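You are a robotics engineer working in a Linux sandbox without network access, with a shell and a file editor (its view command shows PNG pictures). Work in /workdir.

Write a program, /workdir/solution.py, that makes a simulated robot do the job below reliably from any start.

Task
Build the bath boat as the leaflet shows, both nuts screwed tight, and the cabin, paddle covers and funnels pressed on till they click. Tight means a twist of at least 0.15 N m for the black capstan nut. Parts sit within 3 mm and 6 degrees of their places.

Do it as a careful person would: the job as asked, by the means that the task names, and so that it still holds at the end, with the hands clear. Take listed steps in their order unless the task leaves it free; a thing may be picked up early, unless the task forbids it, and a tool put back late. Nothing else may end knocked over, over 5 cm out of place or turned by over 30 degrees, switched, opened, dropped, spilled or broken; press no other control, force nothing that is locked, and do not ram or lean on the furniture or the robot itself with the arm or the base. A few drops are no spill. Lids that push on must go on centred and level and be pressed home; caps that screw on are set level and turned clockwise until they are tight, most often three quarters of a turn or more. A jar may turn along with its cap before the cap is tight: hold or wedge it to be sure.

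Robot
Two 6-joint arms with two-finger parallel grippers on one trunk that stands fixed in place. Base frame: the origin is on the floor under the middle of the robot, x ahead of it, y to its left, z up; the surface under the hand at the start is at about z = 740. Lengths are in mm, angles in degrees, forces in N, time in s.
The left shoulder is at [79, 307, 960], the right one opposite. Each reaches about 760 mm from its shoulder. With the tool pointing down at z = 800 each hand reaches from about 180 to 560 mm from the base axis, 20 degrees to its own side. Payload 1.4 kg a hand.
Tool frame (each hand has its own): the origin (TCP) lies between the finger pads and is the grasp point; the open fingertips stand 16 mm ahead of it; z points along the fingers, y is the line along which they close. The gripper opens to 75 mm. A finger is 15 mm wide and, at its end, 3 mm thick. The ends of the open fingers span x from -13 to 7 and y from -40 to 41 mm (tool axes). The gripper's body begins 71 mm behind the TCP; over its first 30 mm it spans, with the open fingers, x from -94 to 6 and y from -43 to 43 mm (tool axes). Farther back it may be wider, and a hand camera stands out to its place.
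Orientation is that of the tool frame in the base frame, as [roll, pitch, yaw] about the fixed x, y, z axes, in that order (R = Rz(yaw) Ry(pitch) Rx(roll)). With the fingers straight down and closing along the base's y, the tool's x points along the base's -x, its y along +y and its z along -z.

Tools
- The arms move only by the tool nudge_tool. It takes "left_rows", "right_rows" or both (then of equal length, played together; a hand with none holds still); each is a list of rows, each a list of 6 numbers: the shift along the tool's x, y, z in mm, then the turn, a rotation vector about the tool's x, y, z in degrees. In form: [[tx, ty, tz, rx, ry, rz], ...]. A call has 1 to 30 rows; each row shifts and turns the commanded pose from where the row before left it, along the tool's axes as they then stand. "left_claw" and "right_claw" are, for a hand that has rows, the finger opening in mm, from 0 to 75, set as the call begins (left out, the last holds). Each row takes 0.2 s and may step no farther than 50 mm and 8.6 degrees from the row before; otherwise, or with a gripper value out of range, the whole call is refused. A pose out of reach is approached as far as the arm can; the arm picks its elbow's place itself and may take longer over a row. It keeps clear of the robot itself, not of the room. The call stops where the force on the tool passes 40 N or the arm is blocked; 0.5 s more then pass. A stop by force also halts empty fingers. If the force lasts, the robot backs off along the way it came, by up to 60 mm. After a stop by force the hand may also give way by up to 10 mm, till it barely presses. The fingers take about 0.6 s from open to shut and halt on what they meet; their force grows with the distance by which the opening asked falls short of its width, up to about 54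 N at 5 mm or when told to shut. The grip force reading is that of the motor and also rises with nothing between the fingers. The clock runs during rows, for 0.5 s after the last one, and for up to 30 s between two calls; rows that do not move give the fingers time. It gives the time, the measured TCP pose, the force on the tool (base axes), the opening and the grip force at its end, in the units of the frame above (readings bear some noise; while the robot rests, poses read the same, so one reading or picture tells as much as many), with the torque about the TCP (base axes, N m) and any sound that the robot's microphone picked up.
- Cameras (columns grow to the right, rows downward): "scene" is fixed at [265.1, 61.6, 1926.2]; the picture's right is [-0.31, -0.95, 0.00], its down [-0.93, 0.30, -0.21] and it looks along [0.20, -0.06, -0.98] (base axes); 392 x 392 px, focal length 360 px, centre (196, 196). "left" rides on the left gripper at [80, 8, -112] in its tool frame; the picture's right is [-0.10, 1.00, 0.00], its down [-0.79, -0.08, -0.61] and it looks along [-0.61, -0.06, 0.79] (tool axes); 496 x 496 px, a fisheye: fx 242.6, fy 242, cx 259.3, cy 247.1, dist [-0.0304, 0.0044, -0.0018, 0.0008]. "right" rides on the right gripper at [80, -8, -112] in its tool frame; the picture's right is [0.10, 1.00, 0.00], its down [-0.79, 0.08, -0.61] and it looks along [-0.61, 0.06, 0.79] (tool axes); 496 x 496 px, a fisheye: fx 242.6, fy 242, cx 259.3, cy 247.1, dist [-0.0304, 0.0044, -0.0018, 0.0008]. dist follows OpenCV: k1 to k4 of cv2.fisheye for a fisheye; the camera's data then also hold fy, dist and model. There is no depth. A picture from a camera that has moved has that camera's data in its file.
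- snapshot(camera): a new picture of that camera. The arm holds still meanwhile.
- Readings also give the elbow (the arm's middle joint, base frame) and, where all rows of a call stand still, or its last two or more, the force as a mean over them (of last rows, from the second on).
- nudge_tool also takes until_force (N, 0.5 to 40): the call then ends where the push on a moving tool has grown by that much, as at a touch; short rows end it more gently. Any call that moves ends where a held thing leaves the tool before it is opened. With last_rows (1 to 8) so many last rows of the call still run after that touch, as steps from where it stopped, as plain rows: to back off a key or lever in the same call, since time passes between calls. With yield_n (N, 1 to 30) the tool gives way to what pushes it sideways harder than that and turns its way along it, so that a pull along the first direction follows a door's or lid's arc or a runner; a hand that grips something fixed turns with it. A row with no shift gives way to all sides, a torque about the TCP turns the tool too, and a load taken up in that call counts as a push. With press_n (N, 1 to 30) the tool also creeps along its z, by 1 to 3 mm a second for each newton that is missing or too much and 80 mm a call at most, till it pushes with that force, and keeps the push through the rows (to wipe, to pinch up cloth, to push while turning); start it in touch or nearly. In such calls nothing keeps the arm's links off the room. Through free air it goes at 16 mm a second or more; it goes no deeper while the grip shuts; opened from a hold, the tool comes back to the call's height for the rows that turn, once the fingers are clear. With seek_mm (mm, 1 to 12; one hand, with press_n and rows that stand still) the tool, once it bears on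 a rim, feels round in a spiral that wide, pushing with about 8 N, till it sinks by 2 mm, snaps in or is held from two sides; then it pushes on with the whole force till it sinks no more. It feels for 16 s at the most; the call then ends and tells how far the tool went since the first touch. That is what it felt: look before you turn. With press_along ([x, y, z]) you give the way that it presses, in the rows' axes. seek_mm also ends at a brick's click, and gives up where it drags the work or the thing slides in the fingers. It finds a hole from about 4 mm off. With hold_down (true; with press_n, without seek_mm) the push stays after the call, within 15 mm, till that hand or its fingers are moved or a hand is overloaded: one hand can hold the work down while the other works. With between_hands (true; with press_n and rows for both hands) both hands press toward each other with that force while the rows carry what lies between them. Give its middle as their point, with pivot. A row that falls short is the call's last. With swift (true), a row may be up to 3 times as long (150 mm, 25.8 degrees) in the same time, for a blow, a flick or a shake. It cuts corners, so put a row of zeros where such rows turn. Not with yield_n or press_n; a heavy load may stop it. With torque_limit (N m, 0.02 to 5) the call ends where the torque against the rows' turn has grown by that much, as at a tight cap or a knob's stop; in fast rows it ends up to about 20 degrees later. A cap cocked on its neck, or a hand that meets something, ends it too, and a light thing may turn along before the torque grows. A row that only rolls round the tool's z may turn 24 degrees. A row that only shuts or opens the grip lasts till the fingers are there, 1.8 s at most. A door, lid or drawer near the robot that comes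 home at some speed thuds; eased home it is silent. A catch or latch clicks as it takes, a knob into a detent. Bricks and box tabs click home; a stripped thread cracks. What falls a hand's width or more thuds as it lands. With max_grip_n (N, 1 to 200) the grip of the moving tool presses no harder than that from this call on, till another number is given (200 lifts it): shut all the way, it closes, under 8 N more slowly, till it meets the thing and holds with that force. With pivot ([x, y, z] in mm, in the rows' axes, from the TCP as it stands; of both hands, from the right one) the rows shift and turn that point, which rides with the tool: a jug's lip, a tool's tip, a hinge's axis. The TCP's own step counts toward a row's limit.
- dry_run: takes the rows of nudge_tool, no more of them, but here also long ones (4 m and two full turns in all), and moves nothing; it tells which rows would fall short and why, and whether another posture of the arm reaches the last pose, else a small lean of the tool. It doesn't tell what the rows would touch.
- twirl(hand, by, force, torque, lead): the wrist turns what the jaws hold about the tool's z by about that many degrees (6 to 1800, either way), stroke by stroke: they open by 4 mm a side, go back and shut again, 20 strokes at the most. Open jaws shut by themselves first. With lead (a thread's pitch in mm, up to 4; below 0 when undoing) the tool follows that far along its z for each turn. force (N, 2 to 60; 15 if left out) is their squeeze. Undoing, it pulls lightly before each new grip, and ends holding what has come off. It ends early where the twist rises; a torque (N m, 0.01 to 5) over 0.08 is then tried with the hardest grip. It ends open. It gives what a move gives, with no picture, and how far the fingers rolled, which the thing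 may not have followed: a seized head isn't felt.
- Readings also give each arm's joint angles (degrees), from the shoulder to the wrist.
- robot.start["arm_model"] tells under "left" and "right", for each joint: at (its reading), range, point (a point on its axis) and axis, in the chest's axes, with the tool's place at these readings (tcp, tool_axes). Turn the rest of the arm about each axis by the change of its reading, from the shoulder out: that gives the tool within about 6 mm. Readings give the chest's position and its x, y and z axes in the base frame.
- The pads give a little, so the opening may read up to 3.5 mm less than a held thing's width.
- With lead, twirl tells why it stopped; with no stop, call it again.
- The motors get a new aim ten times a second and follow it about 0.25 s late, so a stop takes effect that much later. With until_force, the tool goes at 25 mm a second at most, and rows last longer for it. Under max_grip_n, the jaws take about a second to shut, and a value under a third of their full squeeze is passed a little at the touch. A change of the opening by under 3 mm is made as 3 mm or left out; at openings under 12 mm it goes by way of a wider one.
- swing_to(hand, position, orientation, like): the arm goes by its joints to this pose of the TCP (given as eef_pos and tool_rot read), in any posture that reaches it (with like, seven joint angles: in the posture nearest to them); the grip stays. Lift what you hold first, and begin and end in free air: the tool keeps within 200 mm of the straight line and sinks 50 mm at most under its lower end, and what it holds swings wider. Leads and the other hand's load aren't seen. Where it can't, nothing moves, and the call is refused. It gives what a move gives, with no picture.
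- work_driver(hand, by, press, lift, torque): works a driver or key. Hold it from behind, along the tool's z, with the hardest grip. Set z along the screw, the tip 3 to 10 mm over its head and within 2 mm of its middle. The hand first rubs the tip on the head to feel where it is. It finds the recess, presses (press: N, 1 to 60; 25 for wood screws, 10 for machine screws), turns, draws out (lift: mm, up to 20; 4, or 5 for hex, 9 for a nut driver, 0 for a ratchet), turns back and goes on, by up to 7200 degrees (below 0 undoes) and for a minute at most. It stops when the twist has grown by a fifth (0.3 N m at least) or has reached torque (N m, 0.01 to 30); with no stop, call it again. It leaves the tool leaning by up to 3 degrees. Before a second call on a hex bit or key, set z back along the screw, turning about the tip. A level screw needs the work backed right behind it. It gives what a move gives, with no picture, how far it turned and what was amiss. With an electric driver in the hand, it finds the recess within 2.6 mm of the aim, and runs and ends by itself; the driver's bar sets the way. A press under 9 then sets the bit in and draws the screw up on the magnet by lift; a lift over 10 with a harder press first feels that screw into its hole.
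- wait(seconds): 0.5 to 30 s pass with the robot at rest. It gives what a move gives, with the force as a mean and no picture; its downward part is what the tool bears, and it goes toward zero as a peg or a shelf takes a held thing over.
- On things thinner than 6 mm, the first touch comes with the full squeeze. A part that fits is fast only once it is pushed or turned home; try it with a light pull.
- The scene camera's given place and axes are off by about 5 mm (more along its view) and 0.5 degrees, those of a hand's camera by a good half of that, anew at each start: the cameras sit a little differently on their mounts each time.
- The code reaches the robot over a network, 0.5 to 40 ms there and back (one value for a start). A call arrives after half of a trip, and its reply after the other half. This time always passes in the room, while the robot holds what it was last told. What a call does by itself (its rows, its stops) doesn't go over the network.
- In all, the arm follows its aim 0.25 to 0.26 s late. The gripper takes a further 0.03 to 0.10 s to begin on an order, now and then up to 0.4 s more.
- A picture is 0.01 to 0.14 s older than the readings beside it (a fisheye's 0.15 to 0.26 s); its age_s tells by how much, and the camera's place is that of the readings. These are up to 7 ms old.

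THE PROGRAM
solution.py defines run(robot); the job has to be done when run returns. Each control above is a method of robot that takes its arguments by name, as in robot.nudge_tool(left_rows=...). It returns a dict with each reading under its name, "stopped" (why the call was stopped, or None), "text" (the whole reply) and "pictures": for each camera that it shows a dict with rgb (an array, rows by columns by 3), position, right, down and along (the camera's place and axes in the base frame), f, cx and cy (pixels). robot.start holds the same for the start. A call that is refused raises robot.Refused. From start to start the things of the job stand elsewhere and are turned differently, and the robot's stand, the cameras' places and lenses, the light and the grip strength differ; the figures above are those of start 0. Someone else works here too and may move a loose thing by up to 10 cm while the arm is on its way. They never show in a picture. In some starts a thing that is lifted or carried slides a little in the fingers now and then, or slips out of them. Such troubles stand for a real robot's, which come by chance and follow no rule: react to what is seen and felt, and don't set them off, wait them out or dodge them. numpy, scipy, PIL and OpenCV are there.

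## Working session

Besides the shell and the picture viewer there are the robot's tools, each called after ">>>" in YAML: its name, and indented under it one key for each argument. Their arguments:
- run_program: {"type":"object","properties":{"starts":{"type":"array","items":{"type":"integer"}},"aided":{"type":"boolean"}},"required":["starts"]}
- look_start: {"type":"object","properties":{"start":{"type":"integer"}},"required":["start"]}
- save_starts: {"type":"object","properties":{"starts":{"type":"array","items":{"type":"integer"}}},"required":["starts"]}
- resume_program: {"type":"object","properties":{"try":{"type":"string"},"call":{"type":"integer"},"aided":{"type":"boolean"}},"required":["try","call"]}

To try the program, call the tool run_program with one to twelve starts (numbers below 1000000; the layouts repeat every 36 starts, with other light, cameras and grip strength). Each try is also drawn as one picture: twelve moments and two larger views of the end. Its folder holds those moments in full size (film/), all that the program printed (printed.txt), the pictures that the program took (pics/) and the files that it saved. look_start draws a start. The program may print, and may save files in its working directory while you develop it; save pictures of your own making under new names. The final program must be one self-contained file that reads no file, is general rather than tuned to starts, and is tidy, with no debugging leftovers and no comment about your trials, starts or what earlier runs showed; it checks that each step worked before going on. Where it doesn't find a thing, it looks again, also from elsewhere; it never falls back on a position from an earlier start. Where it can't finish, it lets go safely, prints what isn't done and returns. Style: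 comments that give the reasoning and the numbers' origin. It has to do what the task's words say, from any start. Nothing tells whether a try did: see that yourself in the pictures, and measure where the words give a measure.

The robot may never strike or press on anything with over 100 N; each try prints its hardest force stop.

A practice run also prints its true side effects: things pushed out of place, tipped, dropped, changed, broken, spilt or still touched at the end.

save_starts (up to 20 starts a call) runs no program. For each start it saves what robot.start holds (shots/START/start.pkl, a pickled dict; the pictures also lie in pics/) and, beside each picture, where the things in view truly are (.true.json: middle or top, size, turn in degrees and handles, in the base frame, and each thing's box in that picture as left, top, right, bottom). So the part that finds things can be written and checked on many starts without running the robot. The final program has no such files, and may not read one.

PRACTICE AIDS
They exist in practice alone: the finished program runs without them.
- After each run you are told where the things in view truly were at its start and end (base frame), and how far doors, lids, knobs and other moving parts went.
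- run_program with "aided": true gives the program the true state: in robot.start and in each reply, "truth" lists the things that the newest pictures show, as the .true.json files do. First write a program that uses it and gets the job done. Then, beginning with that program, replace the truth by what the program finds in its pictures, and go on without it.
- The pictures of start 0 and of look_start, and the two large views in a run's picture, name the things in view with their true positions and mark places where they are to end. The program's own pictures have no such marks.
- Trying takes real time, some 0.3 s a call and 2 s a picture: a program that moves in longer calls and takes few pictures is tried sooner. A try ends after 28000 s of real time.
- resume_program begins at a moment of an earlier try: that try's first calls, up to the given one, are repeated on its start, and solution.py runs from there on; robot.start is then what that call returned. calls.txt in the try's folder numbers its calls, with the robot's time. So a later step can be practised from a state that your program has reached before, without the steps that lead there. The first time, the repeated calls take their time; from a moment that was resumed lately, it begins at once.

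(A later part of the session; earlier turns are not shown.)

>>> run_program:
  starts: [20,21,22,23,24,25,113,116,114,54]
  aided: true

```text
start 20: the program ran to its end; ended at 1637 s after 747 calls; force stops 0; side effects: boat ballast is still touched; picture: runs/044_start20/film.png
truly, at the start (base frame, mm): blue boat hull middle [410.0, 49.0, 770.0], turned -97.0 degrees; steel ballast bar middle [330.0, -304.0, 750.0], turned 12.0 degrees; orange paddle wheels middle [461.0, -198.0, 774.0], turned -104.0 degrees; yellow rudder middle [578.0, -178.0, 745.0], turned -124.0 degrees; brown boat deck middle [544.0, 32.0, 751.0], turned 76.0 degrees; teal cabin roof middle [488.0, 403.0, 748.0], turned -113.0 degrees; cream wheelhouse middle [269.0, -235.0, 754.0], turned 78.0 degrees; white mast middle [466.0, -286.0, 787.0], turned -104.0 degrees; life ring middle [303.0, 100.0, 745.0], turned 137.0 degrees; black capstan nut middle [289.0, 325.0, 749.0], turned -17.0 degrees; black capstan nut middle [278.0, 163.0, 749.0], turned 82.0 degrees; red paddle cover middle [473.0, 550.0, 749.0], turned -56.0 degrees; green paddle cover middle [327.0, 250.0, 749.0], turned 91.0 degrees; white boat cabin middle [268.0, -151.0, 760.0], turned -30.0 degrees; yellow boat funnel middle [206.0, -236.0, 751.0], turned 39.0 degrees; yellow boat funnel middle [534.0, -303.0, 751.0], turned -84.0 degrees
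truly, at the end (base frame, mm): blue boat hull middle [410.0, 48.0, 770.0], turned -97.0 degrees; steel ballast bar middle [404.0, 0.0, 757.0], turned 83.0 degrees; orange paddle wheels middle [410.0, 41.0, 771.0], turned 83.0 degrees; yellow rudder middle [530.0, -238.0, 763.0], turned -122.0 degrees; brown boat deck middle [544.0, 32.0, 751.0], turned 76.0 degrees; teal cabin roof middle [488.0, 403.0, 748.0], turned -113.0 degrees; cream wheelhouse middle [269.0, -235.0, 754.0], turned 78.0 degrees; white mast middle [469.0, -277.0, 788.0], turned -99.0 degrees; life ring middle [303.0, 100.0, 745.0], turned 137.0 degrees; black capstan nut middle [278.0, 163.0, 749.0], turned 82.0 degrees; red paddle cover middle [473.0, 550.0, 749.0], turned -56.0 degrees; green paddle cover middle [327.0, 250.0, 749.0], turned 91.0 degrees; white boat cabin middle [268.0, -151.0, 760.0], turned -30.0 degrees; yellow boat funnel middle [206.0, -236.0, 751.0], turned 39.0 degrees; yellow boat funnel middle [534.0, -303.0, 751.0], turned -84.0 degrees; wooden parts holder middle [451.0, -230.0, 758.0], turned -99.0 degrees
0:62 1:62 2:684 3:716 TooLong()
failed ['rudder']

start 21: the program ran to its end; ended at 2125 s after 1070 calls; force stops 0; side effects: none; picture: runs/044_start21/film.png
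truly, at the start (base frame, mm): blue boat hull middle [440.0, 9.0, 770.0], turned 91.0 degrees; steel ballast bar middle [360.0, -246.0, 750.0], turned 17.0 degrees; orange paddle wheels middle [552.0, -246.0, 774.0], turned -67.0 degrees; yellow rudder middle [723.0, -134.0, 745.0], turned 177.0 degrees; brown boat deck middle [579.0, 100.0, 751.0], turned -78.0 degrees; teal cabin roof middle [275.0, 216.0, 748.0], turned 96.0 degrees; cream wheelhouse middle [364.0, -179.0, 754.0], turned 115.0 degrees; white mast middle [608.0, -314.0, 787.0], turned -67.0 degrees; life ring middle [190.0, 384.0, 745.0], turned -61.0 degrees; black capstan nut middle [273.0, 315.0, 749.0], turned -90.0 degrees; black capstan nut middle [532.0, 318.0, 749.0], turned -32.0 degrees; red paddle cover middle [247.0, 112.0, 749.0], turned -158.0 degrees; green paddle cover middle [327.0, 502.0, 749.0], turned -59.0 degrees; white boat cabin middle [318.0, -51.0, 760.0], turned 121.0 degrees; yellow boat funnel middle [368.0, 215.0, 751.0], turned 37.0 degrees; yellow boat funnel middle [502.0, -437.0, 751.0], turned 70.0 degrees
truly, at the end (base frame, mm): blue boat hull middle [394.0, -9.0, 770.0], turned 101.0 degrees; orange paddle wheels middle [391.0, -2.0, 771.0], turned -80.0 degrees; yellow rudder middle [421.0, -155.0, 769.0], turned 100.0 degrees; brown boat deck middle [390.0, 8.0, 791.0], turned 101.0 degrees; teal cabin roof middle [392.0, 3.0, 828.0], turned 101.0 degrees; cream wheelhouse middle [386.0, 35.0, 839.0], turned -79.0 degrees; white mast middle [369.0, 118.0, 825.0], turned -18.0 degrees; life ring middle [414.0, -117.0, 791.0], turned 9.0 degrees; black capstan nut middle [377.0, 81.0, 795.0], turned -90.0 degrees; black capstan nut middle [406.0,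 -77.0, 795.0], turned -87.0 degrees; red paddle cover middle [352.0, -10.0, 795.0], turned 101.0 degrees; green paddle cover middle [432.0, 6.0, 795.0], turned 101.0 degrees; white boat cabin middle [391.0, 2.0, 812.0], turned 101.0 degrees; yellow boat funnel middle [392.0, 0.0, 846.0], turned 71.0 degrees; yellow boat funnel middle [397.0, -28.0, 846.0], turned -70.0 degrees; wooden parts holder middle [567.0, -282.0, 758.0], turned -67.0 degrees
0:62 1:100 2:240 3:268 4:300 5:347 6:452 7:577 8:652 9:711 10:807 11:838 12:891 13:947 14:976 15:1023 16:1069 17:1070
failed []

start 22: the program ran to its end; ended at 2688 s after 1371 calls; force stops 0; side effects: none; picture: runs/044_start22/film.png
truly, at the start (base frame, mm): blue boat hull middle [406.0, -77.0, 770.0], turned -100.0 degrees; steel ballast bar middle [255.0, -317.0, 750.0], turned 175.0 degrees; orange paddle wheels middle [364.0, -420.0, 774.0], turned -117.0 degrees; yellow rudder middle [273.0, -249.0, 745.0], turned 132.0 degrees; brown boat deck middle [553.0, -74.0, 751.0], turned -107.0 degrees; teal cabin roof middle [423.0, 189.0, 748.0], turned 8.0 degrees; cream wheelhouse middle [502.0, -416.0, 754.0], turned 164.0 degrees; white mast middle [349.0, -507.0, 787.0], turned -117.0 degrees; life ring middle [513.0, 263.0, 745.0], turned -160.0 degrees; black capstan nut middle [238.0, -67.0, 749.0], turned -5.0 degrees; black capstan nut middle [479.0, 345.0, 749.0], turned -22.0 degrees; red paddle cover middle [517.0, 420.0, 749.0], turned 56.0 degrees; green paddle cover middle [627.0, 214.0, 749.0], turned -64.0 degrees; white boat cabin middle [437.0, -317.0, 760.0], turned 178.0 degrees; yellow boat funnel middle [522.0, -508.0, 751.0], turned 172.0 degrees; yellow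 boat funnel middle [310.0, -101.0, 751.0], turned -67.0 degrees
truly, at the end (base frame, mm): blue boat hull middle [395.0, -19.0, 770.0], turned -93.0 degrees; orange paddle wheels middle [394.0, -26.0, 771.0], turned -92.0 degrees; yellow rudder middle [402.0, 130.0, 769.0], turned 88.0 degrees; brown boat deck middle [395.0, -35.0, 791.0], turned -93.0 degrees; teal cabin roof middle [395.0, -30.0, 828.0], turned -93.0 degrees; cream wheelhouse middle [394.0, -61.0, 839.0], turned -93.0 degrees; white mast middle [390.0, -146.0, 825.0], turned 90.0 degrees; life ring middle [401.0, 92.0, 791.0], turned -11.0 degrees; black capstan nut middle [398.0, 50.0, 795.0], turned -38.0 degrees; black capstan nut middle [391.0, -109.0, 795.0], turned 152.0 degrees; red paddle cover middle [436.0, -26.0, 795.0], turned -92.0 degrees; green paddle cover middle [355.0, -23.0, 795.0], turned -93.0 degrees; white boat cabin middle [395.0, -29.0, 812.0], turned -92.0 degrees; yellow boat funnel middle [395.0, -27.0, 846.0], turned -69.0 degrees; yellow boat funnel middle [396.0, 1.0, 846.0], turned 67.0 degrees; wooden parts holder middle [426.0, -305.0, 758.0], turned -115.0 degrees
0:62 1:80 2:128 3:155 4:184 5:214 6:331 7:481 8:557 9:706 10:767 11:796 12:868 13:932 14:958 15:1066 16:1370 17:1371
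failed []

start 23: the program ran to its end; ended at 2046 s after 1057 calls; force stops 0; side effects: none; picture: runs/044_start23/film.png
truly, at the start (base frame, mm): blue boat hull middle [479.0, 44.0, 770.0], turned -79.0 degrees; steel ballast bar middle [480.0, -422.0, 750.0], turned -58.0 degrees; orange paddle wheels middle [476.0, -240.0, 774.0], turned -70.0 degrees; yellow rudder middle [355.0, -248.0, 745.0], turned -82.0 degrees; brown boat deck middle [573.0, 118.0, 751.0], turned -85.0 degrees; teal cabin roof middle [425.0, 313.0, 748.0], turned -151.0 degrees; cream wheelhouse middle [283.0, -32.0, 754.0], turned -40.0 degrees; white mast middle [529.0, -311.0, 787.0], turned -70.0 degrees; life ring middle [333.0, 107.0, 745.0], turned -8.0 degrees; black capstan nut middle [332.0, 174.0, 749.0], turned 31.0 degrees; black capstan nut middle [451.0, 502.0, 749.0], turned -144.0 degrees; red paddle cover middle [468.0, 436.0, 749.0], turned 127.0 degrees; green paddle cover middle [254.0, 364.0, 749.0], turned 147.0 degrees; white boat cabin middle [411.0, -129.0, 760.0], turned 114.0 degrees; yellow boat funnel middle [671.0, -111.0, 751.0], turned -9.0 degrees; yellow boat funnel middle [388.0, 44.0, 751.0], turned 94.0 degrees
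truly, at the end (base frame, mm): blue boat hull middle [409.0, 3.0, 770.0], turned -92.0 degrees; orange paddle wheels middle [409.0, -4.0, 771.0], turned -92.0 degrees; yellow rudder middle [414.0, 152.0, 769.0], turned 88.0 degrees; brown boat deck middle [408.0, -14.0, 791.0], turned -92.0 degrees; teal cabin roof middle [408.0, -10.0, 828.0], turned -91.0 degrees; cream wheelhouse middle [408.0, -42.0, 839.0], turned -92.0 degrees; white mast middle [404.0, -127.0, 825.0], turned 118.0 degrees; life ring middle [412.0, 113.0, 791.0], turned 170.0 degrees; black capstan nut middle [411.0, 72.0, 795.0], turned -126.0 degrees; black capstan nut middle [406.0, -88.0, 795.0], turned 121.0 degrees; red paddle cover middle [449.0, -6.0, 795.0], turned -92.0 degrees; green paddle cover middle [367.0, -3.0, 795.0], turned -92.0 degrees; white boat cabin middle [408.0, -8.0, 812.0], turned -92.0 degrees; yellow boat funnel middle [409.0, 22.0, 846.0], turned -62.0 degrees; yellow boat funnel middle [408.0, -6.0, 846.0], turned -51.0 degrees; wooden parts holder middle [488.0, -277.0, 758.0], turned -70.0 degrees
0:62 1:117 2:168 3:197 4:248 5:278 6:406 7:523 8:605 9:702 10:773 11:808 12:881 13:947 14:976 15:1010 16:1056 17:1057
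failed []

start 24: the program ran to its end; ended at 1992 s after 1009 calls; force stops 0; side effects: none; picture: runs/044_start24/film.png
truly, at the start (base frame, mm): blue boat hull middle [394.0, 111.0, 770.0], turned 49.0 degrees; steel ballast bar middle [712.0, -147.0, 750.0], turned 117.0 degrees; orange paddle wheels middle [592.0, -139.0, 774.0], turned -82.0 degrees; yellow rudder middle [612.0, -364.0, 745.0], turned -143.0 degrees; brown boat deck middle [638.0, 104.0, 751.0], turned -74.0 degrees; teal cabin roof middle [632.0, 438.0, 748.0], turned 31.0 degrees; cream wheelhouse middle [446.0, -297.0, 754.0], turned 117.0 degrees; life ring middle [437.0, 346.0, 745.0], turned 28.0 degrees; black capstan nut middle [469.0, 409.0, 749.0], turned -17.0 degrees; black capstan nut middle [402.0, 439.0, 749.0], turned -99.0 degrees; red paddle cover middle [335.0, 322.0, 749.0], turned 111.0 degrees; green paddle cover middle [356.0, 578.0, 749.0], turned -141.0 degrees; white boat cabin middle [440.0, -162.0, 760.0], turned 6.0 degrees; yellow boat funnel middle [537.0, -63.0, 751.0], turned -175.0 degrees; yellow boat funnel middle [383.0, -85.0, 751.0], turned 17.0 degrees; wooden parts holder middle [597.0, -178.0, 758.0], turned -82.0 degrees
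truly, at the end (base frame, mm): blue boat hull middle [411.0, 62.0, 770.0], turned 81.0 degrees; orange paddle wheels middle [411.0, 69.0, 771.0], turned -98.0 degrees; yellow rudder middle [388.0, -85.0, 769.0], turned 81.0 degrees; brown boat deck middle [413.0, 78.0, 791.0], turned 81.0 degrees; teal cabin roof middle [411.0, 74.0, 828.0], turned 84.0 degrees; cream wheelhouse middle [414.0, 106.0, 839.0], turned -96.0 degrees; white mast middle [429.0, 189.0, 825.0], turned 9.0 degrees; life ring middle [395.0, -48.0, 791.0], turned 19.0 degrees; black capstan nut middle [400.0, -6.0, 795.0], turned 140.0 degrees; black capstan nut middle [424.0, 152.0, 795.0], turned 88.0 degrees; red paddle cover middle [371.0, 74.0, 795.0], turned 81.0 degrees; green paddle cover middle [451.0, 62.0, 795.0], turned 82.0 degrees; white boat cabin middle [412.0, 72.0, 812.0], turned 82.0 degrees; yellow boat funnel middle [407.0, 43.0, 846.0], turned -69.0 degrees; yellow boat funnel middle [411.0, 70.0, 846.0], turned 73.0 degrees
0:62 1:102 2:160 3:191 4:266 5:317 6:420 7:549 8:608 9:649 10:706 11:759 12:815 13:882 14:914 15:945 16:1008 17:1009
failed []

start 25: the program ran to its end; ended at 2102 s after 1090 calls; force stops 0; side effects: none; picture: runs/044_start25/film.png
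truly, at the start (base frame, mm): blue boat hull middle [555.0, 101.0, 770.0], turned -98.0 degrees; steel ballast bar middle [315.0, -426.0, 750.0], turned -40.0 degrees; orange paddle wheels middle [594.0, -284.0, 774.0], turned -95.0 degrees; yellow rudder middle [572.0, -478.0, 745.0], turned 16.0 degrees; brown boat deck middle [664.0, 59.0, 751.0], turned 86.0 degrees; teal cabin roof middle [583.0, 475.0, 748.0], turned 124.0 degrees; cream wheelhouse middle [363.0, -372.0, 754.0], turned -119.0 degrees; white mast middle [612.0, -370.0, 787.0], turned -95.0 degrees; life ring middle [446.0, 371.0, 745.0], turned -161.0 degrees; black capstan nut middle [345.0, -32.0, 749.0], turned 30.0 degrees; black capstan nut middle [490.0, 175.0, 749.0], turned -32.0 degrees; red paddle cover middle [764.0, 309.0, 749.0], turned 170.0 degrees; green paddle cover middle [411.0, 124.0, 749.0], turned -88.0 degrees; white boat cabin middle [441.0, 0.0, 760.0], turned 78.0 degrees; yellow boat funnel middle [485.0, -177.0, 751.0], turned 39.0 degrees; yellow boat funnel middle [402.0, -292.0, 751.0], turned 17.0 degrees
truly, at the end (base frame, mm): blue boat hull middle [390.0, -11.0, 770.0], turned -95.0 degrees; orange paddle wheels middle [389.0, -17.0, 771.0], turned -95.0 degrees; yellow rudder middle [403.0, 138.0, 769.0], turned 85.0 degrees; brown boat deck middle [387.0, -28.0, 791.0], turned -95.0 degrees; teal cabin roof middle [387.0, -23.0, 828.0], turned -96.0 degrees; cream wheelhouse middle [384.0, -55.0, 839.0], turned -5.0 degrees; white mast middle [377.0, -140.0, 825.0], turned 29.0 degrees; life ring middle [399.0, 99.0, 791.0], turned -173.0 degrees; black capstan nut middle [381.0, -101.0, 795.0], turned -113.0 degrees; black capstan nut middle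 [396.0, 58.0, 795.0], turned -111.0 degrees; red paddle cover middle [429.0, -22.0, 795.0], turned -95.0 degrees; green paddle cover middle [348.0, -15.0, 795.0], turned -95.0 degrees; white boat cabin middle [388.0, -22.0, 812.0], turned -96.0 degrees; yellow boat funnel middle [388.0, -20.0, 846.0], turned -79.0 degrees; yellow boat funnel middle [391.0, 8.0, 846.0], turned -66.0 degrees; wooden parts holder middle [592.0, -322.0, 758.0], turned -94.0 degrees
0:62 1:137 2:204 3:232 4:273 5:325 6:437 7:588 8:673 9:718 10:811 11:863 12:924 13:986 14:1014 15:1044 16:1089 17:1090
failed []

start 113: the program ran to its end; ended at 2442 s after 1286 calls; force stops 0; side effects: none; picture: runs/044_start113/film.png
truly, at the start (base frame, mm): blue boat hull middle [437.0, 81.0, 770.0], turned -100.0 degrees; steel ballast bar middle [260.0, -332.0, 750.0], turned 66.0 degrees; orange paddle wheels middle [436.0, -252.0, 774.0], turned -107.0 degrees; yellow rudder middle [302.0, -10.0, 745.0], turned 86.0 degrees; brown boat deck middle [538.0, 36.0, 751.0], turned -95.0 degrees; teal cabin roof middle [563.0, 474.0, 748.0], turned 124.0 degrees; cream wheelhouse middle [320.0, 84.0, 754.0], turned 76.0 degrees; white mast middle [436.0, -340.0, 787.0], turned -107.0 degrees; life ring middle [327.0, 290.0, 745.0], turned 42.0 degrees; black capstan nut middle [280.0, 154.0, 749.0], turned -19.0 degrees; black capstan nut middle [335.0, 151.0, 749.0], turned 56.0 degrees; red paddle cover middle [528.0, 288.0, 749.0], turned 87.0 degrees; green paddle cover middle [356.0, 452.0, 749.0], turned 144.0 degrees; white boat cabin middle [408.0, -153.0, 760.0], turned 157.0 degrees; yellow boat funnel middle [564.0, -199.0, 751.0], turned 105.0 degrees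; yellow boat funnel middle [327.0, -297.0, 751.0], turned 85.0 degrees
truly, at the end (base frame, mm): blue boat hull middle [409.0, 14.0, 770.0], turned -84.0 degrees; orange paddle wheels middle [409.0, 6.0, 771.0], turned -84.0 degrees; yellow rudder middle [393.0, 161.0, 769.0], turned 96.0 degrees; brown boat deck middle [411.0, -3.0, 791.0], turned -84.0 degrees; teal cabin roof middle [411.0, 2.0, 828.0], turned -83.0 degrees; cream wheelhouse middle [416.0, -30.0, 839.0], turned 97.0 degrees; white mast middle [424.0, -114.0, 825.0], turned -20.0 degrees; life ring middle [396.0, 125.0, 791.0], turned -137.0 degrees; black capstan nut middle [402.0, 83.0, 795.0], turned -13.0 degrees; black capstan nut middle [419.0, -76.0, 795.0], turned 24.0 degrees; red paddle cover middle [450.0, 12.0, 795.0], turned -84.0 degrees; green paddle cover middle [369.0, 3.0, 795.0], turned -84.0 degrees; white boat cabin middle [410.0, 3.0, 812.0], turned -84.0 degrees; yellow boat funnel middle [407.0, 33.0, 846.0], turned 78.0 degrees; yellow boat funnel middle [410.0, 5.0, 846.0], turned -79.0 degrees; wooden parts holder middle [427.0, -287.0, 758.0], turned -106.0 degrees
0:62 1:119 2:168 3:197 4:278 5:309 6:414 7:582 8:667 9:728 10:793 11:947 12:1010 13:1143 14:1170 15:1211 16:1284 17:1286
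failed []

start 116: the program ran to its end; ended at 3141 s after 1592 calls; force stops 0; side effects: none; picture: runs/044_start116/film.png
truly, at the start (base frame, mm): blue boat hull middle [575.0, 30.0, 770.0], turned -78.0 degrees; steel ballast bar middle [479.0, -117.0, 750.0], turned 101.0 degrees; orange paddle wheels middle [717.0, -230.0, 774.0], turned -96.0 degrees; yellow rudder middle [578.0, -354.0, 745.0], turned -133.0 degrees; brown boat deck middle [695.0, 87.0, 751.0], turned 98.0 degrees; teal cabin roof middle [574.0, 320.0, 748.0], turned 101.0 degrees; cream wheelhouse middle [435.0, -377.0, 754.0], turned 15.0 degrees; white mast middle [733.0, -316.0, 787.0], turned -96.0 degrees; life ring middle [379.0, 276.0, 745.0], turned 69.0 degrees; black capstan nut middle [469.0, 78.0, 749.0], turned 47.0 degrees; black capstan nut middle [436.0, 273.0, 749.0], turned -37.0 degrees; red paddle cover middle [369.0, 399.0, 749.0], turned 67.0 degrees; green paddle cover middle [450.0, 172.0, 749.0], turned 135.0 degrees; white boat cabin middle [411.0, -41.0, 760.0], turned -95.0 degrees; yellow boat funnel middle [616.0, -413.0, 751.0], turned -125.0 degrees; yellow boat funnel middle [385.0, -186.0, 751.0], turned 82.0 degrees
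truly, at the end (base frame, mm): blue boat hull middle [400.0, 8.0, 770.0], turned -82.0 degrees; orange paddle wheels middle [400.0, 1.0, 771.0], turned -83.0 degrees; yellow rudder middle [377.0, 194.0, 753.0], turned 177.0 degrees; brown boat deck middle [403.0, -10.0, 791.0], turned -82.0 degrees; teal cabin roof middle [403.0, -5.0, 828.0], turned -81.0 degrees; cream wheelhouse middle [408.0, -36.0, 839.0], turned -82.0 degrees; white mast middle [415.0, -122.0, 825.0], turned -157.0 degrees; life ring middle [384.0, 116.0, 791.0], turned -137.0 degrees; black capstan nut middle [391.0, 76.0, 795.0], turned -122.0 degrees; black capstan nut middle [412.0, -83.0, 795.0], turned -128.0 degrees; red paddle cover middle [442.0, 5.0, 795.0], turned -82.0 degrees; green paddle cover middle [361.0, -6.0, 795.0], turned -82.0 degrees; white boat cabin middle [402.0, -4.0, 812.0], turned -82.0 degrees; yellow boat funnel middle [398.0, 26.0, 846.0], turned 73.0 degrees; yellow boat funnel middle [402.0, -2.0, 846.0], turned -35.0 degrees
0:62 1:119 2:177 3:228 4:269 5:365 6:475 7:618 8:697 9:772 10:838 11:889 12:956 13:1017 14:1045 15:1153 16:1592 17:1592
failed ['mast']

start 114: the program ran to its end; ended at 2443 s after 1240 calls; force stops 0; side effects: none; picture: runs/044_start114/film.png
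truly, at the start (base frame, mm): blue boat hull middle [487.0, 48.0, 770.0], turned -93.0 degrees; steel ballast bar middle [674.0, -222.0, 750.0], turned -15.0 degrees; orange paddle wheels middle [523.0, -250.0, 774.0], turned -93.0 degrees; yellow rudder middle [658.0, -90.0, 745.0], turned 107.0 degrees; brown boat deck middle [582.0, 38.0, 751.0], turned -92.0 degrees; teal cabin roof middle [469.0, 496.0, 748.0], turned 76.0 degrees; cream wheelhouse middle [442.0, -151.0, 754.0], turned -95.0 degrees; white mast middle [545.0, -336.0, 787.0], turned -93.0 degrees; life ring middle [344.0, 515.0, 745.0], turned -20.0 degrees; black capstan nut middle [386.0, 350.0, 749.0], turned 173.0 degrees; black capstan nut middle [546.0, 286.0, 749.0], turned -14.0 degrees; red paddle cover middle [314.0, 439.0, 749.0], turned 64.0 degrees; green paddle cover middle [361.0, 156.0, 749.0], turned -50.0 degrees; white boat cabin middle [409.0, -333.0, 760.0], turned 94.0 degrees; yellow boat funnel middle [362.0, -243.0, 751.0], turned 158.0 degrees; yellow boat funnel middle [368.0, -165.0, 751.0], turned -91.0 degrees
truly, at the end (base frame, mm): blue boat hull middle [389.0, 12.0, 770.0], turned -83.0 degrees; orange paddle wheels middle [391.0, 4.0, 771.0], turned -82.0 degrees; yellow rudder middle [402.0, 194.0, 764.0], turned 96.0 degrees; brown boat deck middle [391.0, -6.0, 791.0], turned -83.0 degrees; teal cabin roof middle [469.0, 496.0, 748.0], turned 76.0 degrees; cream wheelhouse middle [442.0, -151.0, 754.0], turned -95.0 degrees; white mast middle [545.0, -335.0, 787.0], turned -94.0 degrees; life ring middle [344.0, 515.0, 745.0], turned -20.0 degrees; black capstan nut middle [401.0, -78.0, 795.0], turned 113.0 degrees; black capstan nut middle [380.0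, 80.0, 795.0], turned -41.0 degrees; red paddle cover middle [314.0, 439.0, 749.0], turned 64.0 degrees; green paddle cover middle [414.0, 287.0, 749.0], turned -179.0 degrees; white boat cabin middle [390.0, 0.0, 812.0], turned -82.0 degrees; yellow boat funnel middle [459.0, -219.0, 751.0], turned -61.0 degrees; yellow boat funnel middle [368.0, -165.0, 751.0], turned -91.0 degrees; wooden parts holder middle [523.0, -289.0, 758.0], turned -94.0 degrees
0:62 1:97 2:165 3:212 4:318 5:348 6:459 7:583 8:664 9:1183 TooLong()
failed ['green cover']

start 54: the program ran to its end; ended at 1815 s after 881 calls; force stops 0; side effects: none; picture: runs/044_start54/film.png
truly, at the start (base frame, mm): blue boat hull middle [396.0, -113.0, 770.0], turned -97.0 degrees; steel ballast bar middle [325.0, -315.0, 750.0], turned -65.0 degrees; orange paddle wheels middle [418.0, -404.0, 774.0], turned -98.0 degrees; yellow rudder middle [354.0, -591.0, 745.0], turned -169.0 degrees; brown boat deck middle [530.0, -86.0, 751.0], turned -102.0 degrees; teal cabin roof middle [644.0, 237.0, 748.0], turned -80.0 degrees; cream wheelhouse middle [226.0, -358.0, 754.0], turned 96.0 degrees; white mast middle [431.0, -491.0, 787.0], turned -98.0 degrees; life ring middle [306.0, 203.0, 745.0], turned -68.0 degrees; black capstan nut middle [389.0, 122.0, 749.0], turned 155.0 degrees; black capstan nut middle [282.0, 56.0, 749.0], turned -81.0 degrees; red paddle cover middle [425.0, 186.0, 749.0], turned 9.0 degrees; green paddle cover middle [272.0, 121.0, 749.0], turned 162.0 degrees; white boat cabin middle [567.0, -459.0, 760.0], turned -144.0 degrees; yellow boat funnel middle [308.0, -109.0, 751.0], turned -172.0 degrees; yellow boat funnel middle [283.0,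 -170.0, 751.0], turned -1.0 degrees
truly, at the end (base frame, mm): blue boat hull middle [399.0, -113.0, 770.0], turned -92.0 degrees; orange paddle wheels middle [398.0, -121.0, 771.0], turned -91.0 degrees; yellow rudder middle [404.0, 35.0, 769.0], turned 88.0 degrees; brown boat deck middle [398.0, -131.0, 791.0], turned -92.0 degrees; teal cabin roof middle [398.0, -126.0, 828.0], turned -92.0 degrees; cream wheelhouse middle [398.0, -157.0, 839.0], turned -2.0 degrees; white mast middle [395.0, -243.0, 825.0], turned 0.0 degrees; life ring middle [401.0, -3.0, 791.0], turned 40.0 degrees; black capstan nut middle [401.0, -44.0, 795.0], turned -17.0 degrees; black capstan nut middle [397.0, -204.0, 795.0], turned -68.0 degrees; red paddle cover middle [439.0, -122.0, 795.0], turned -92.0 degrees; green paddle cover middle [358.0, -120.0, 795.0], turned -92.0 degrees; white boat cabin middle [398.0, -125.0, 812.0], turned -92.0 degrees; yellow boat funnel middle [399.0, -95.0, 846.0], turned -130.0 degrees; yellow boat funnel middle [398.0, -123.0, 846.0], turned -82.0 degrees; wooden parts holder middle [412.0, -443.0, 758.0], turned -99.0 degrees
0:62 1:62 2:111 3:137 4:173 5:198 6:313 7:429 8:485 9:552 10:613 11:648 12:716 13:782 14:808 15:837 16:880 17:881
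failed []
```

```bash
cd /workdir; export OMP_NUM_THREADS=1; dev/sb 044 | cut -c1-220 | head -120; wc -l src/*.py
```

```text
113:  1 hull slipped out of fingers.; 4 bar not sit right.; 7 a finger has come down on top of second nut.; 7 second nut is not where it was.; 11 (right hand): held thing left tool; 11 roof lies other way round.; 11 fing
114:  4 bar not sit right.; 7 a finger has come down on top of second nut.; 2x 9 green cover not go on.; 9 something has displaced rudder.; 2x 9 rudder is not where it was.; 9 fingers missed rudder.; 2x 9 rudder is not w
116:  1 hull slipped out of fingers.; 7 a finger has come down on top of second nut.; 15 life ring not go on.; 16 something has displaced rudder.; 16 rudder is not where it was.; 16 boat lies in way to rudder.; 16 no han
20:  2 rudder gets no nearer to its place.; 2 rudder is nowhere to be seen.; 2 rudder is not where it was.; 13x 2 rudder is nowhere to be seen.;
21:  2 fingers missed rudder.; 2 rudder is nowhere to be seen.; 2x 10 arm fell short.;
22:  9 (left hand): held thing left tool; 15 life ring not go on.; 16 (right hand): held thing left tool; 16 boat lies in way to mast.; 16 mast gets no nearer to its place.; 3x 16 a finger has come down on top of mast.; 
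23: 
24: 
25:  7 a finger has come down on top of second nut.; 11 roof is not where it was.;
54:  9 a finger has come down on top of green cover.; 11 roof is not where it was.;
   274 src/a_geometry.py
   231 src/b_parts.py
   273 src/c_vision.py
   284 src/d_arm.py
   184 src/e_world.py
   207 src/f_search.py
   190 src/g_motion.py
   278 src/h_plan.py
   380 src/i_hands.py
   358 src/j_job.py
  2659 total
```

```bash
cd /workdir; cat src/j_job.py
```

```text
from i_hands import *

# ----------------------------------------------------------------------- job

# Survey poses of the left hand (the right one's are mirrored): x, y, z, the way it faces, its tilt forward.
LOOKOUTS = ((400, 170, 970, -20, 18), (330, 130, 950, -15, 0), (340, 340, 950, 5, 0), (420, 390, 940, 40, 22),
            (520, 350, 920, 5, 30), (500, 140, 920, -10, 30))
TOURS = (0, (-35, 25, -15, 12, 6), (-15, -40, -20, -12, 8))   # offsets to these; what glare hides on one tour shows on the next
LOOSE = ('rudder', 'wheelhouse', 'life ring', 'mast')   # nothing holds these down
STOWED = ('wheels', 'ballast bar')                      # nor these, till the deck is on
LEDGES = {'deck': RIM + DECK, 'cabin': RIM + DECK + CABIN + 2}   # heights on the boat where a dropped part may lie


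class Job:
    def __init__(self, robot):
        self.robot, self.things = robot, kit()
        self.world = World(robot, self.things)
        self.part = {thing.name: thing for thing in self.things}
        self.boat = [self.part['hull']]   # the parts that move as one
        self.left = list(SLOTS)           # the steps still to do
        self.pictures, self.grips, self.misses, self.hemmed_in, self.setbacks = [], {}, [], [], []
        self.table, self.hands, self.berth, self.moored = None, None, None, None

    def lookout(self, arm, k, offset=0):
        x, y, z, facing, tilt = np.add(LOOKOUTS[k], offset)
        return arm.joints_for(shift(x, arm.sign * y, z) @ turn(z=arm.sign * facing) @ turn(y=180 - tilt))

    def glance(self, arm, q):
        """Go to q, take a picture and calibrate on the fingers and the hull."""
        world, hull = self.world, self.part['hull']
        with suppress(Setback):   # a picture from nearby will do
            arm.follow(q)
        picture = world.look(arm)
        self.pictures.append(picture)
        world.observe(picture)
        if hull.T is None:
            for score, T in sightings(world, [picture], hull)[:1]:
                if score > 0.45:
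                    world.place(hull, shift(T[0, 3], T[1, 3], TABLE_Z) @ turn(z=heading(T[:, 0])), [25, 25, 0.1, 0.05, 0.05, 6])
        if hull.T is not None:
            world.observe(picture, hull)

    def tour(self, offset=0):
        for arm in self.world.arms:
            for k in range(len(LOOKOUTS)):
                self.glance(arm, [self.lookout(arm, k, offset)])
            arm.swing(arm.parked)

    def calibrate(self, arm):
        """Look at the hull in postures as unlike each other as may be, so that each joint's error shows."""
        visited, home = [arm.q], self.lookout(arm, 0)
        for k in range(8):
            target = apply(self.part['hull'].T, [60 * (k % 3 - 1), 0, 20])
            T = viewpoints(arm, target, (330, 260)[k % 2])
            x, y, z = np.concatenate([apply(T, BODY_POINTS), fingers_at(T, 75)], axis=1).T
            # The room isn't known yet, but the space over the middle of the table is free, short of the leaning leaflet.
            free = (x > SHELF) & (x < np.minimum(490 + LEAN * (z - TABLE_Z), 620)) & (np.abs(y) < 480) & (z > TABLE_Z + 110)
            options = arm.joints_for(T[free.all(0)])
            if len(options):
                apart = np.linalg.norm((options[:, None] - visited) * [1, 1, 1, 1, 1, 0.4], axis=2).min(1)
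                visited.append(options[np.argmax(apart)])
                self.glance(arm, [home, visited[-1]])
        with suppress(Setback):
            arm.follow([home, arm.parked])

    def survey(self):
        for arm in self.world.arms:
            arm.swing(arm.parked)
        doubt = self.world.P.copy()
        hull = self.part['hull']
        for offset in TOURS:
            if hull.T is None:
                self.tour(offset)
        if hull.T is None:
            raise Setback('the hull is nowhere to be seen')
        for arm in self.world.arms:
            self.calibrate(arm)
        # The first pictures were fitted from a poor guess, so start the filter anew from where it has got to.
        for _ in range(2):
            self.world.P = doubt.copy()
            self.world.loosen(hull, [25, 25, 0.1, 0.05, 0.05, 6])
            self.world.review(self.pictures[::-1], [None, hull])

    def take_stock(self):
        """Find all parts in the survey's pictures. The small pale ones come last: they resemble patches of the cabin."""
        world, part = self.world, self.part
        pale = [part['ballast bar'], part['wheelhouse']]
        sought = [thing for thing in self.things if thing.colours]
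        part['leaflet'].T = leaflet_pose(self.pictures)
        for offset in TOURS:
            missing = [thing for thing in sought if thing.T is None]
            if missing and offset:
                self.tour(offset)
            for late in (False, True):
                assign(world, self.pictures, [thing for thing in missing if (thing in pale) == late], self.things)
        if part['wheels'].T is not None and part['mast'].T is not None:
            wheels, mast = part['wheels'].middle(), part['mast'].middle()
            world.place(part['holder'], shift(*wheels[:2], TABLE_Z) @ turn(z=heading(mast - wheels) - heading(SOCKET)), LYING)
            for thing in self.things:
                if thing.T is not None and thing.pinches and not thing.perches:
                    allow_leaning(world, thing, [part['holder']])
        world.review(self.pictures, [thing for thing in sought if thing.T is not None])
        for thing in sought:
            thing.lost = thing.T is None
        self.table = Table(world, self.pictures)
        self.pictures = []
        self.hands = Hands(world, self.table, self.boat)

    def views_of(self, place, distance):
        """Three views of a place for a free hand: the steepest, and two from other sides."""
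        relief, views = self.table.relief(), []
        for arm in sorted(self.world.arms, key=lambda arm: np.linalg.norm(place - arm.shoulder) + 300 * bool(arm.held)):
            T = viewpoints(arm, place, distance)
            T = T[relief.admits(arm, T) & (relief.over(fingers_at(T, 75), 14) > (90 if arm.held else 25))]
            sights = unit((T @ arm.mount)[:, :3, 3] - place)
            merit = sights[:, 2].copy()
            while len(T) and len(views) < 3:
                k = np.argmax(merit)
                views.append((arm, T[k]))
                merit -= np.maximum(0.5 - np.linalg.norm(sights - sights[k], axis=1), 0)
        return views

    def spot(self, thing, pictures, stands, level, enough):
        """Search pictures for a thing that stands so, this high over the table. Places where it was missed twice don't count."""
        world, relief = self.world, self.table.relief()
        others = [other for other in self.things if other.T is not None and not other.holder]
        misses = np.reshape([place for other, place in self.misses if other is thing], (-1, 3))
        near = grown(relief.room.astype(np.uint8), 60) > 0
        if relief.leaflet is not None:   # its drawings show the very parts
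            near &= convex_region(apply(relief.leaflet, self.part['leaflet'].shape.corners)) == 0

        def allowed(place):
            borne = thing in self.boat or relief.grown[14][cells(place)] > TABLE_Z + level - 5
            return borne and near[cells(place)] and (np.linalg.norm(misses - place, axis=1) < 20).sum() < 2
        thing.stands = [raised(stand, level) for stand in stands]
        small = [other for other in others if other.shape.radius < 80 and 0 < other.middle()[2] - TABLE_Z - level < 49
                 and (other in self.boat or still_there(pictures, other))]
        assign(world, pictures, [thing], small, enough, allowed)
        if thing.T is not None and thing not in self.boat[1:]:
            allow_leaning(world, thing, others)
            proper = laid_flat(thing, thing.T, thing.rests + thing.perches)
            thing.tumbled = bool(np.linalg.norm(twist_to(thing.T, proper)[3:]) > 30)

    def find(self, thing):
        """Look for a thing that isn't where it was: first around there, then all over the table, and on the boat too."""
        world, pictures = self.world, []
        was = {other: other.T for other in (self.boat if thing in self.boat else [thing])}
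        laden = thing.name == 'deck' and thing in self.boat   # little of its colour shows then, so its outline has to decide
        if thing in self.boat:
            ways = [(thing.rests, (inv(self.boat[0].T) @ thing.T)[2, 3])]
        else:
            levels = [0] + [level for name, level in LEDGES.items() if self.part[name] in self.boat]
            ways = [(thing.perches, 0)] * len(thing.perches) + [(thing.rests + thing.tumbles, level) for level in levels]
        views = [(arm, arm.pose_at(self.lookout(arm, k))) for arm in world.arms for k in range(len(LOOKOUTS))]
        if thing.T is not None:
            self.misses.append((thing, thing.middle()))
            views = self.views_of(np.r_[thing.middle()[:2], TABLE_Z], 290) + views[::1 if thing.middle()[1] > 0 else -1]
        thing.lost = True
        for arm, T in views:
            self.hands.use(arm)
            travel(arm, self.table.relief(), T, None if arm.held else 75)
            pictures.append(world.look(arm))
            for stands, level in ways if len(pictures) > 1 else ():
                for other in was:
                    other.T = None
                self.spot(thing, pictures, stands, level, 0.12 if laden else np.interp(len(pictures), [2, len(views)], [0.55, 0.25]))
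                if thing.T is not None:
                    for other in set(was) - {thing}:
                        world.tie(other, thing, thing.T @ inv(was[thing]) @ was[other], [0.3] * 6)
                    if not laden or world.observe(pictures[-1], thing, 0.9):
                        thing.lost = False
                        return
                for other in was:
                    other.T = was[other]
        self.misses = []
        raise Setback(f'the {thing.name} is nowhere to be seen')

    def fetch(self, thing, goal):
        """Get the thing into a hand that can bring it to its goal. Returns the symmetry it will get there with."""
        for arm in self.world.arms:
            if arm.held not in (None, thing):
                self.fetch(arm.held, None)
        if thing.shape not in self.grips:
            self.grips[thing.shape] = Grips(thing)
        for _ in range(7):
            if thing.lost:
                self.find(thing)
            route = Route(self.table, thing, self.grips[thing.shape], goal)
            if not thing.holder:
                hold = route.first_hold()
                if np.isinf(hold.cost) and self.drift() > 20 and thing not in self.hemmed_in:
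                    self.hemmed_in.append(thing)
                    raise OutOfReach(f'the boat lies in the way to the {thing.name}')
                if np.isinf(hold.cost):
                    thing.lost = True   # even if it can't be towed: it may have been mistaken
                    self.hands.drag([thing], *self.table.tow(thing))
                    self.misses = []
                    continue
                self.hands.pick(thing, hold)
                if np.isinf(route.best_stop().cost):   # it doesn't sit in the fingers as planned
                    continue
            stop = route.best_stop()
            if np.isinf(stop.cost):
                raise OutOfReach(f'no way to put down the {thing.name}')
            if stop.symmetry is not None:
                return stop.symmetry
            self.hands.put_down(thing, stop.pose)
            if goal is None:
                return None
        raise Setback(f'the {thing.name} gets no nearer to its place')

    def moor(self):
        """Set the hull where both hands can work on it."""
        hull = self.part['hull']
        if not hull.holder:
            self.berth, blocking = self.table.berth(hull, [self.part[name] for name in ('holder', 'leaflet', 'deck')])
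            for thing in blocking:
                self.fetch(thing, None)
        if self.berth is not None:
            self.fetch(hull, self.berth)
            self.hands.put_down(hull, self.berth)
        self.moored = hull.T

    def drift(self):
        """How far the ends of the boat have been pushed from where it was moored."""
        ends = [(-150, 0, 0), (150, 0, 0)]
        if self.moored is None:
            return 0.0
        return np.linalg.norm(apply(self.boat[0].T, ends) - apply(self.moored, ends), axis=1).max()

    def keep_berth(self, leeway):
        """If the boat has drifted farther than this, slide it back."""
        for give in (15, 22, 30, 30):   # mm by which the arm may bend before the boat slides
            if self.drift() < leeway:
                return
            self.hands.drag(self.boat, *self.table.haul(self.boat, self.moored, give))
            leeway, self.misses = min(leeway, 35), []
            self.find(self.hands.landmarks(None)[0])

    def sits(self, slot, arm=None, wanted=2, slack=1):
        """Whether a part is on its place, but for the last of the way. One view can't tell high from near, so it takes two."""
        world, hands, thing, base = self.world, self.hands, self.part[slot.part], self.part[slot.base]
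        seats = slot.T @ thing.symmetries
        seat = seats[np.argmax(((base.T @ seats)[:, :3, :3] * thing.T[:3, :3]).sum((1, 2)))]
        height = np.clip((thing.T - base.T @ seat)[2, 3], 0, slot.rest)
        world.tie(thing, base, raised(base.T @ seat, height), [1.2, 1.2, 2.5, 2.5, 2.5, 1.5])
        world.jostle(self.boat, 1, 0.4)
        marks = [other for other in hands.landmarks(base) if other is not thing]

        def right():
            off = twist_to(base.T @ seat, thing.T)
            print('   misfit', count, off)   # dbg
            off[2] -= np.clip(off[2], 0, 1.5 * slot.rest)
            if slot.screws:   # once on its post a nut can't be askew; and if it has caught, it must not be lifted again
                return np.linalg.norm(off[:3]) < 6
            return (np.linalg.norm(off.reshape(2, 3), axis=1) / slack < slot.within).all()
        count = sum(thing in hands.see(eye, *marks, thing, unsettled=thing) for eye in (hands.watcher, arm) if eye)
        for eye, T in self.views_of(thing.middle(), 200):
            if count >= wanted and right():
                return True
            hands.use(eye)
            travel(eye, self.table.relief(), T, None if eye.held else 75)
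            count += thing in hands.see(eye, *marks, thing, unsettled=thing)
        thing.lost = count == 0
        return count > 0 and right()

    def audit(self):
        """Look over the parts that only lie on the boat. One that has been knocked off its place is next to be mounted."""
        loose = LOOSE if self.part['deck'] in self.boat else LOOSE + STOWED
        for slot in SLOTS:
            if slot.part in loose and slot not in self.left and not self.sits(slot, wanted=1, slack=2):
                self.boat.remove(self.part[slot.part])
                self.left.insert(0, slot)
                raise Setback(f'something has displaced the {slot.part}')

    def mount(self, slot):
        thing, base, hands, arm = self.part[slot.part], self.part[slot.base], self.hands, None
        if thing not in self.boat:
            goal = RUDDER_HALFWAY if slot.part == 'rudder' and self.part['deck'] in self.boat else slot
            symmetry = self.fetch(thing, base.T @ goal.T)
            arm = thing.holder
            if len(self.setbacks) % 4 == 2:   # another part may be in its way
                self.audit()
            try:
                hands.insert(thing, goal, base, symmetry)
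            except Setback:
                if not hands.clicked():   # the click's jolt may stop the arm
                    raise
            self.boat.append(thing)
            hands.release(arm)
        if not (slot.spot and hands.clicked()) and not self.sits(slot, arm):
            self.boat.remove(thing)
            raise Setback(f'the {thing.name} does not sit right')
        if slot.screws:
            arm = hands.screw(thing, slot, base)
            if not self.sits(slot, arm, 1) or (thing.T - base.T @ slot.T)[2, 3] > 3:
                thing.lost = False
                raise Setback(f'the {thing.name} is not down on the deck')
        if slot.spot:
            if not hands.clicked():
                hands.press(thing, slot.spot)
            self.world.tie(thing, base, frame(thing.T, (base.T @ slot.T)[:3, 3]), [0.3] * 6)

    def advance(self):
        """Mount the next part. After the last one, make sure that all still sit."""
        cramped = self.setbacks and isinstance(self.setbacks[-1], OutOfReach)
        if self.left:
            self.keep_berth(20 if cramped else 80 if len(self.setbacks) < 4 else np.inf)
            self.mount(self.left[0])
            del self.left[0]
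        if not self.left:
            self.audit()

    def persist(self, step):
        """Carry out a step; after a setback, see how things stand and go on from there."""
        self.setbacks = []
        while len(self.setbacks) < 16:
            try:
                if self.setbacks:
                    self.hands.regroup()
                for thing in self.boat:
                    if thing.lost:
                        self.find(thing)
                return step()
            except Setback as setback:
                self.setbacks.append(setback.with_traceback(None))   # which would keep its pictures in memory
            except (ValueError, IndexError, cv2.error) as error:   # such as a fit to a picture that shows nothing
                self.setbacks.append(Setback(f'a picture or a plan made no sense ({error})'))
                print('  SETBACK ERROR', __import__('traceback').format_exc())   # dbg
            print(f'Setback: {self.setbacks[-1]}.')
        raise self.setbacks[-1]

    def withdraw(self):
        """Lay down whatever is still held, and get both hands clear."""
        for arm in self.world.arms:
            if arm.held:
                self.fetch(arm.held, None)
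        self.hands.use(None)


def run(robot):
    job = Job(robot)
    try:
        job.survey()
        job.take_stock()
        with suppress(Setback):   # the boat may still be built where it lies
            job.persist(job.moor)
        for _ in range(len(SLOTS) + 5):   # a few steps may have to be done again
            if job.left:
                job.persist(job.advance)
    except Setback as setback:
        print(f'Stopped: {setback}.')
    print(f'Not done: {", ".join(slot.part for slot in job.left)}.' if job.left else 'The boat is built.')
    if job.hands:
        try:
            job.persist(job.withdraw)
        except Setback as setback:
            print(f'The hands are not clear: {setback}.')
```

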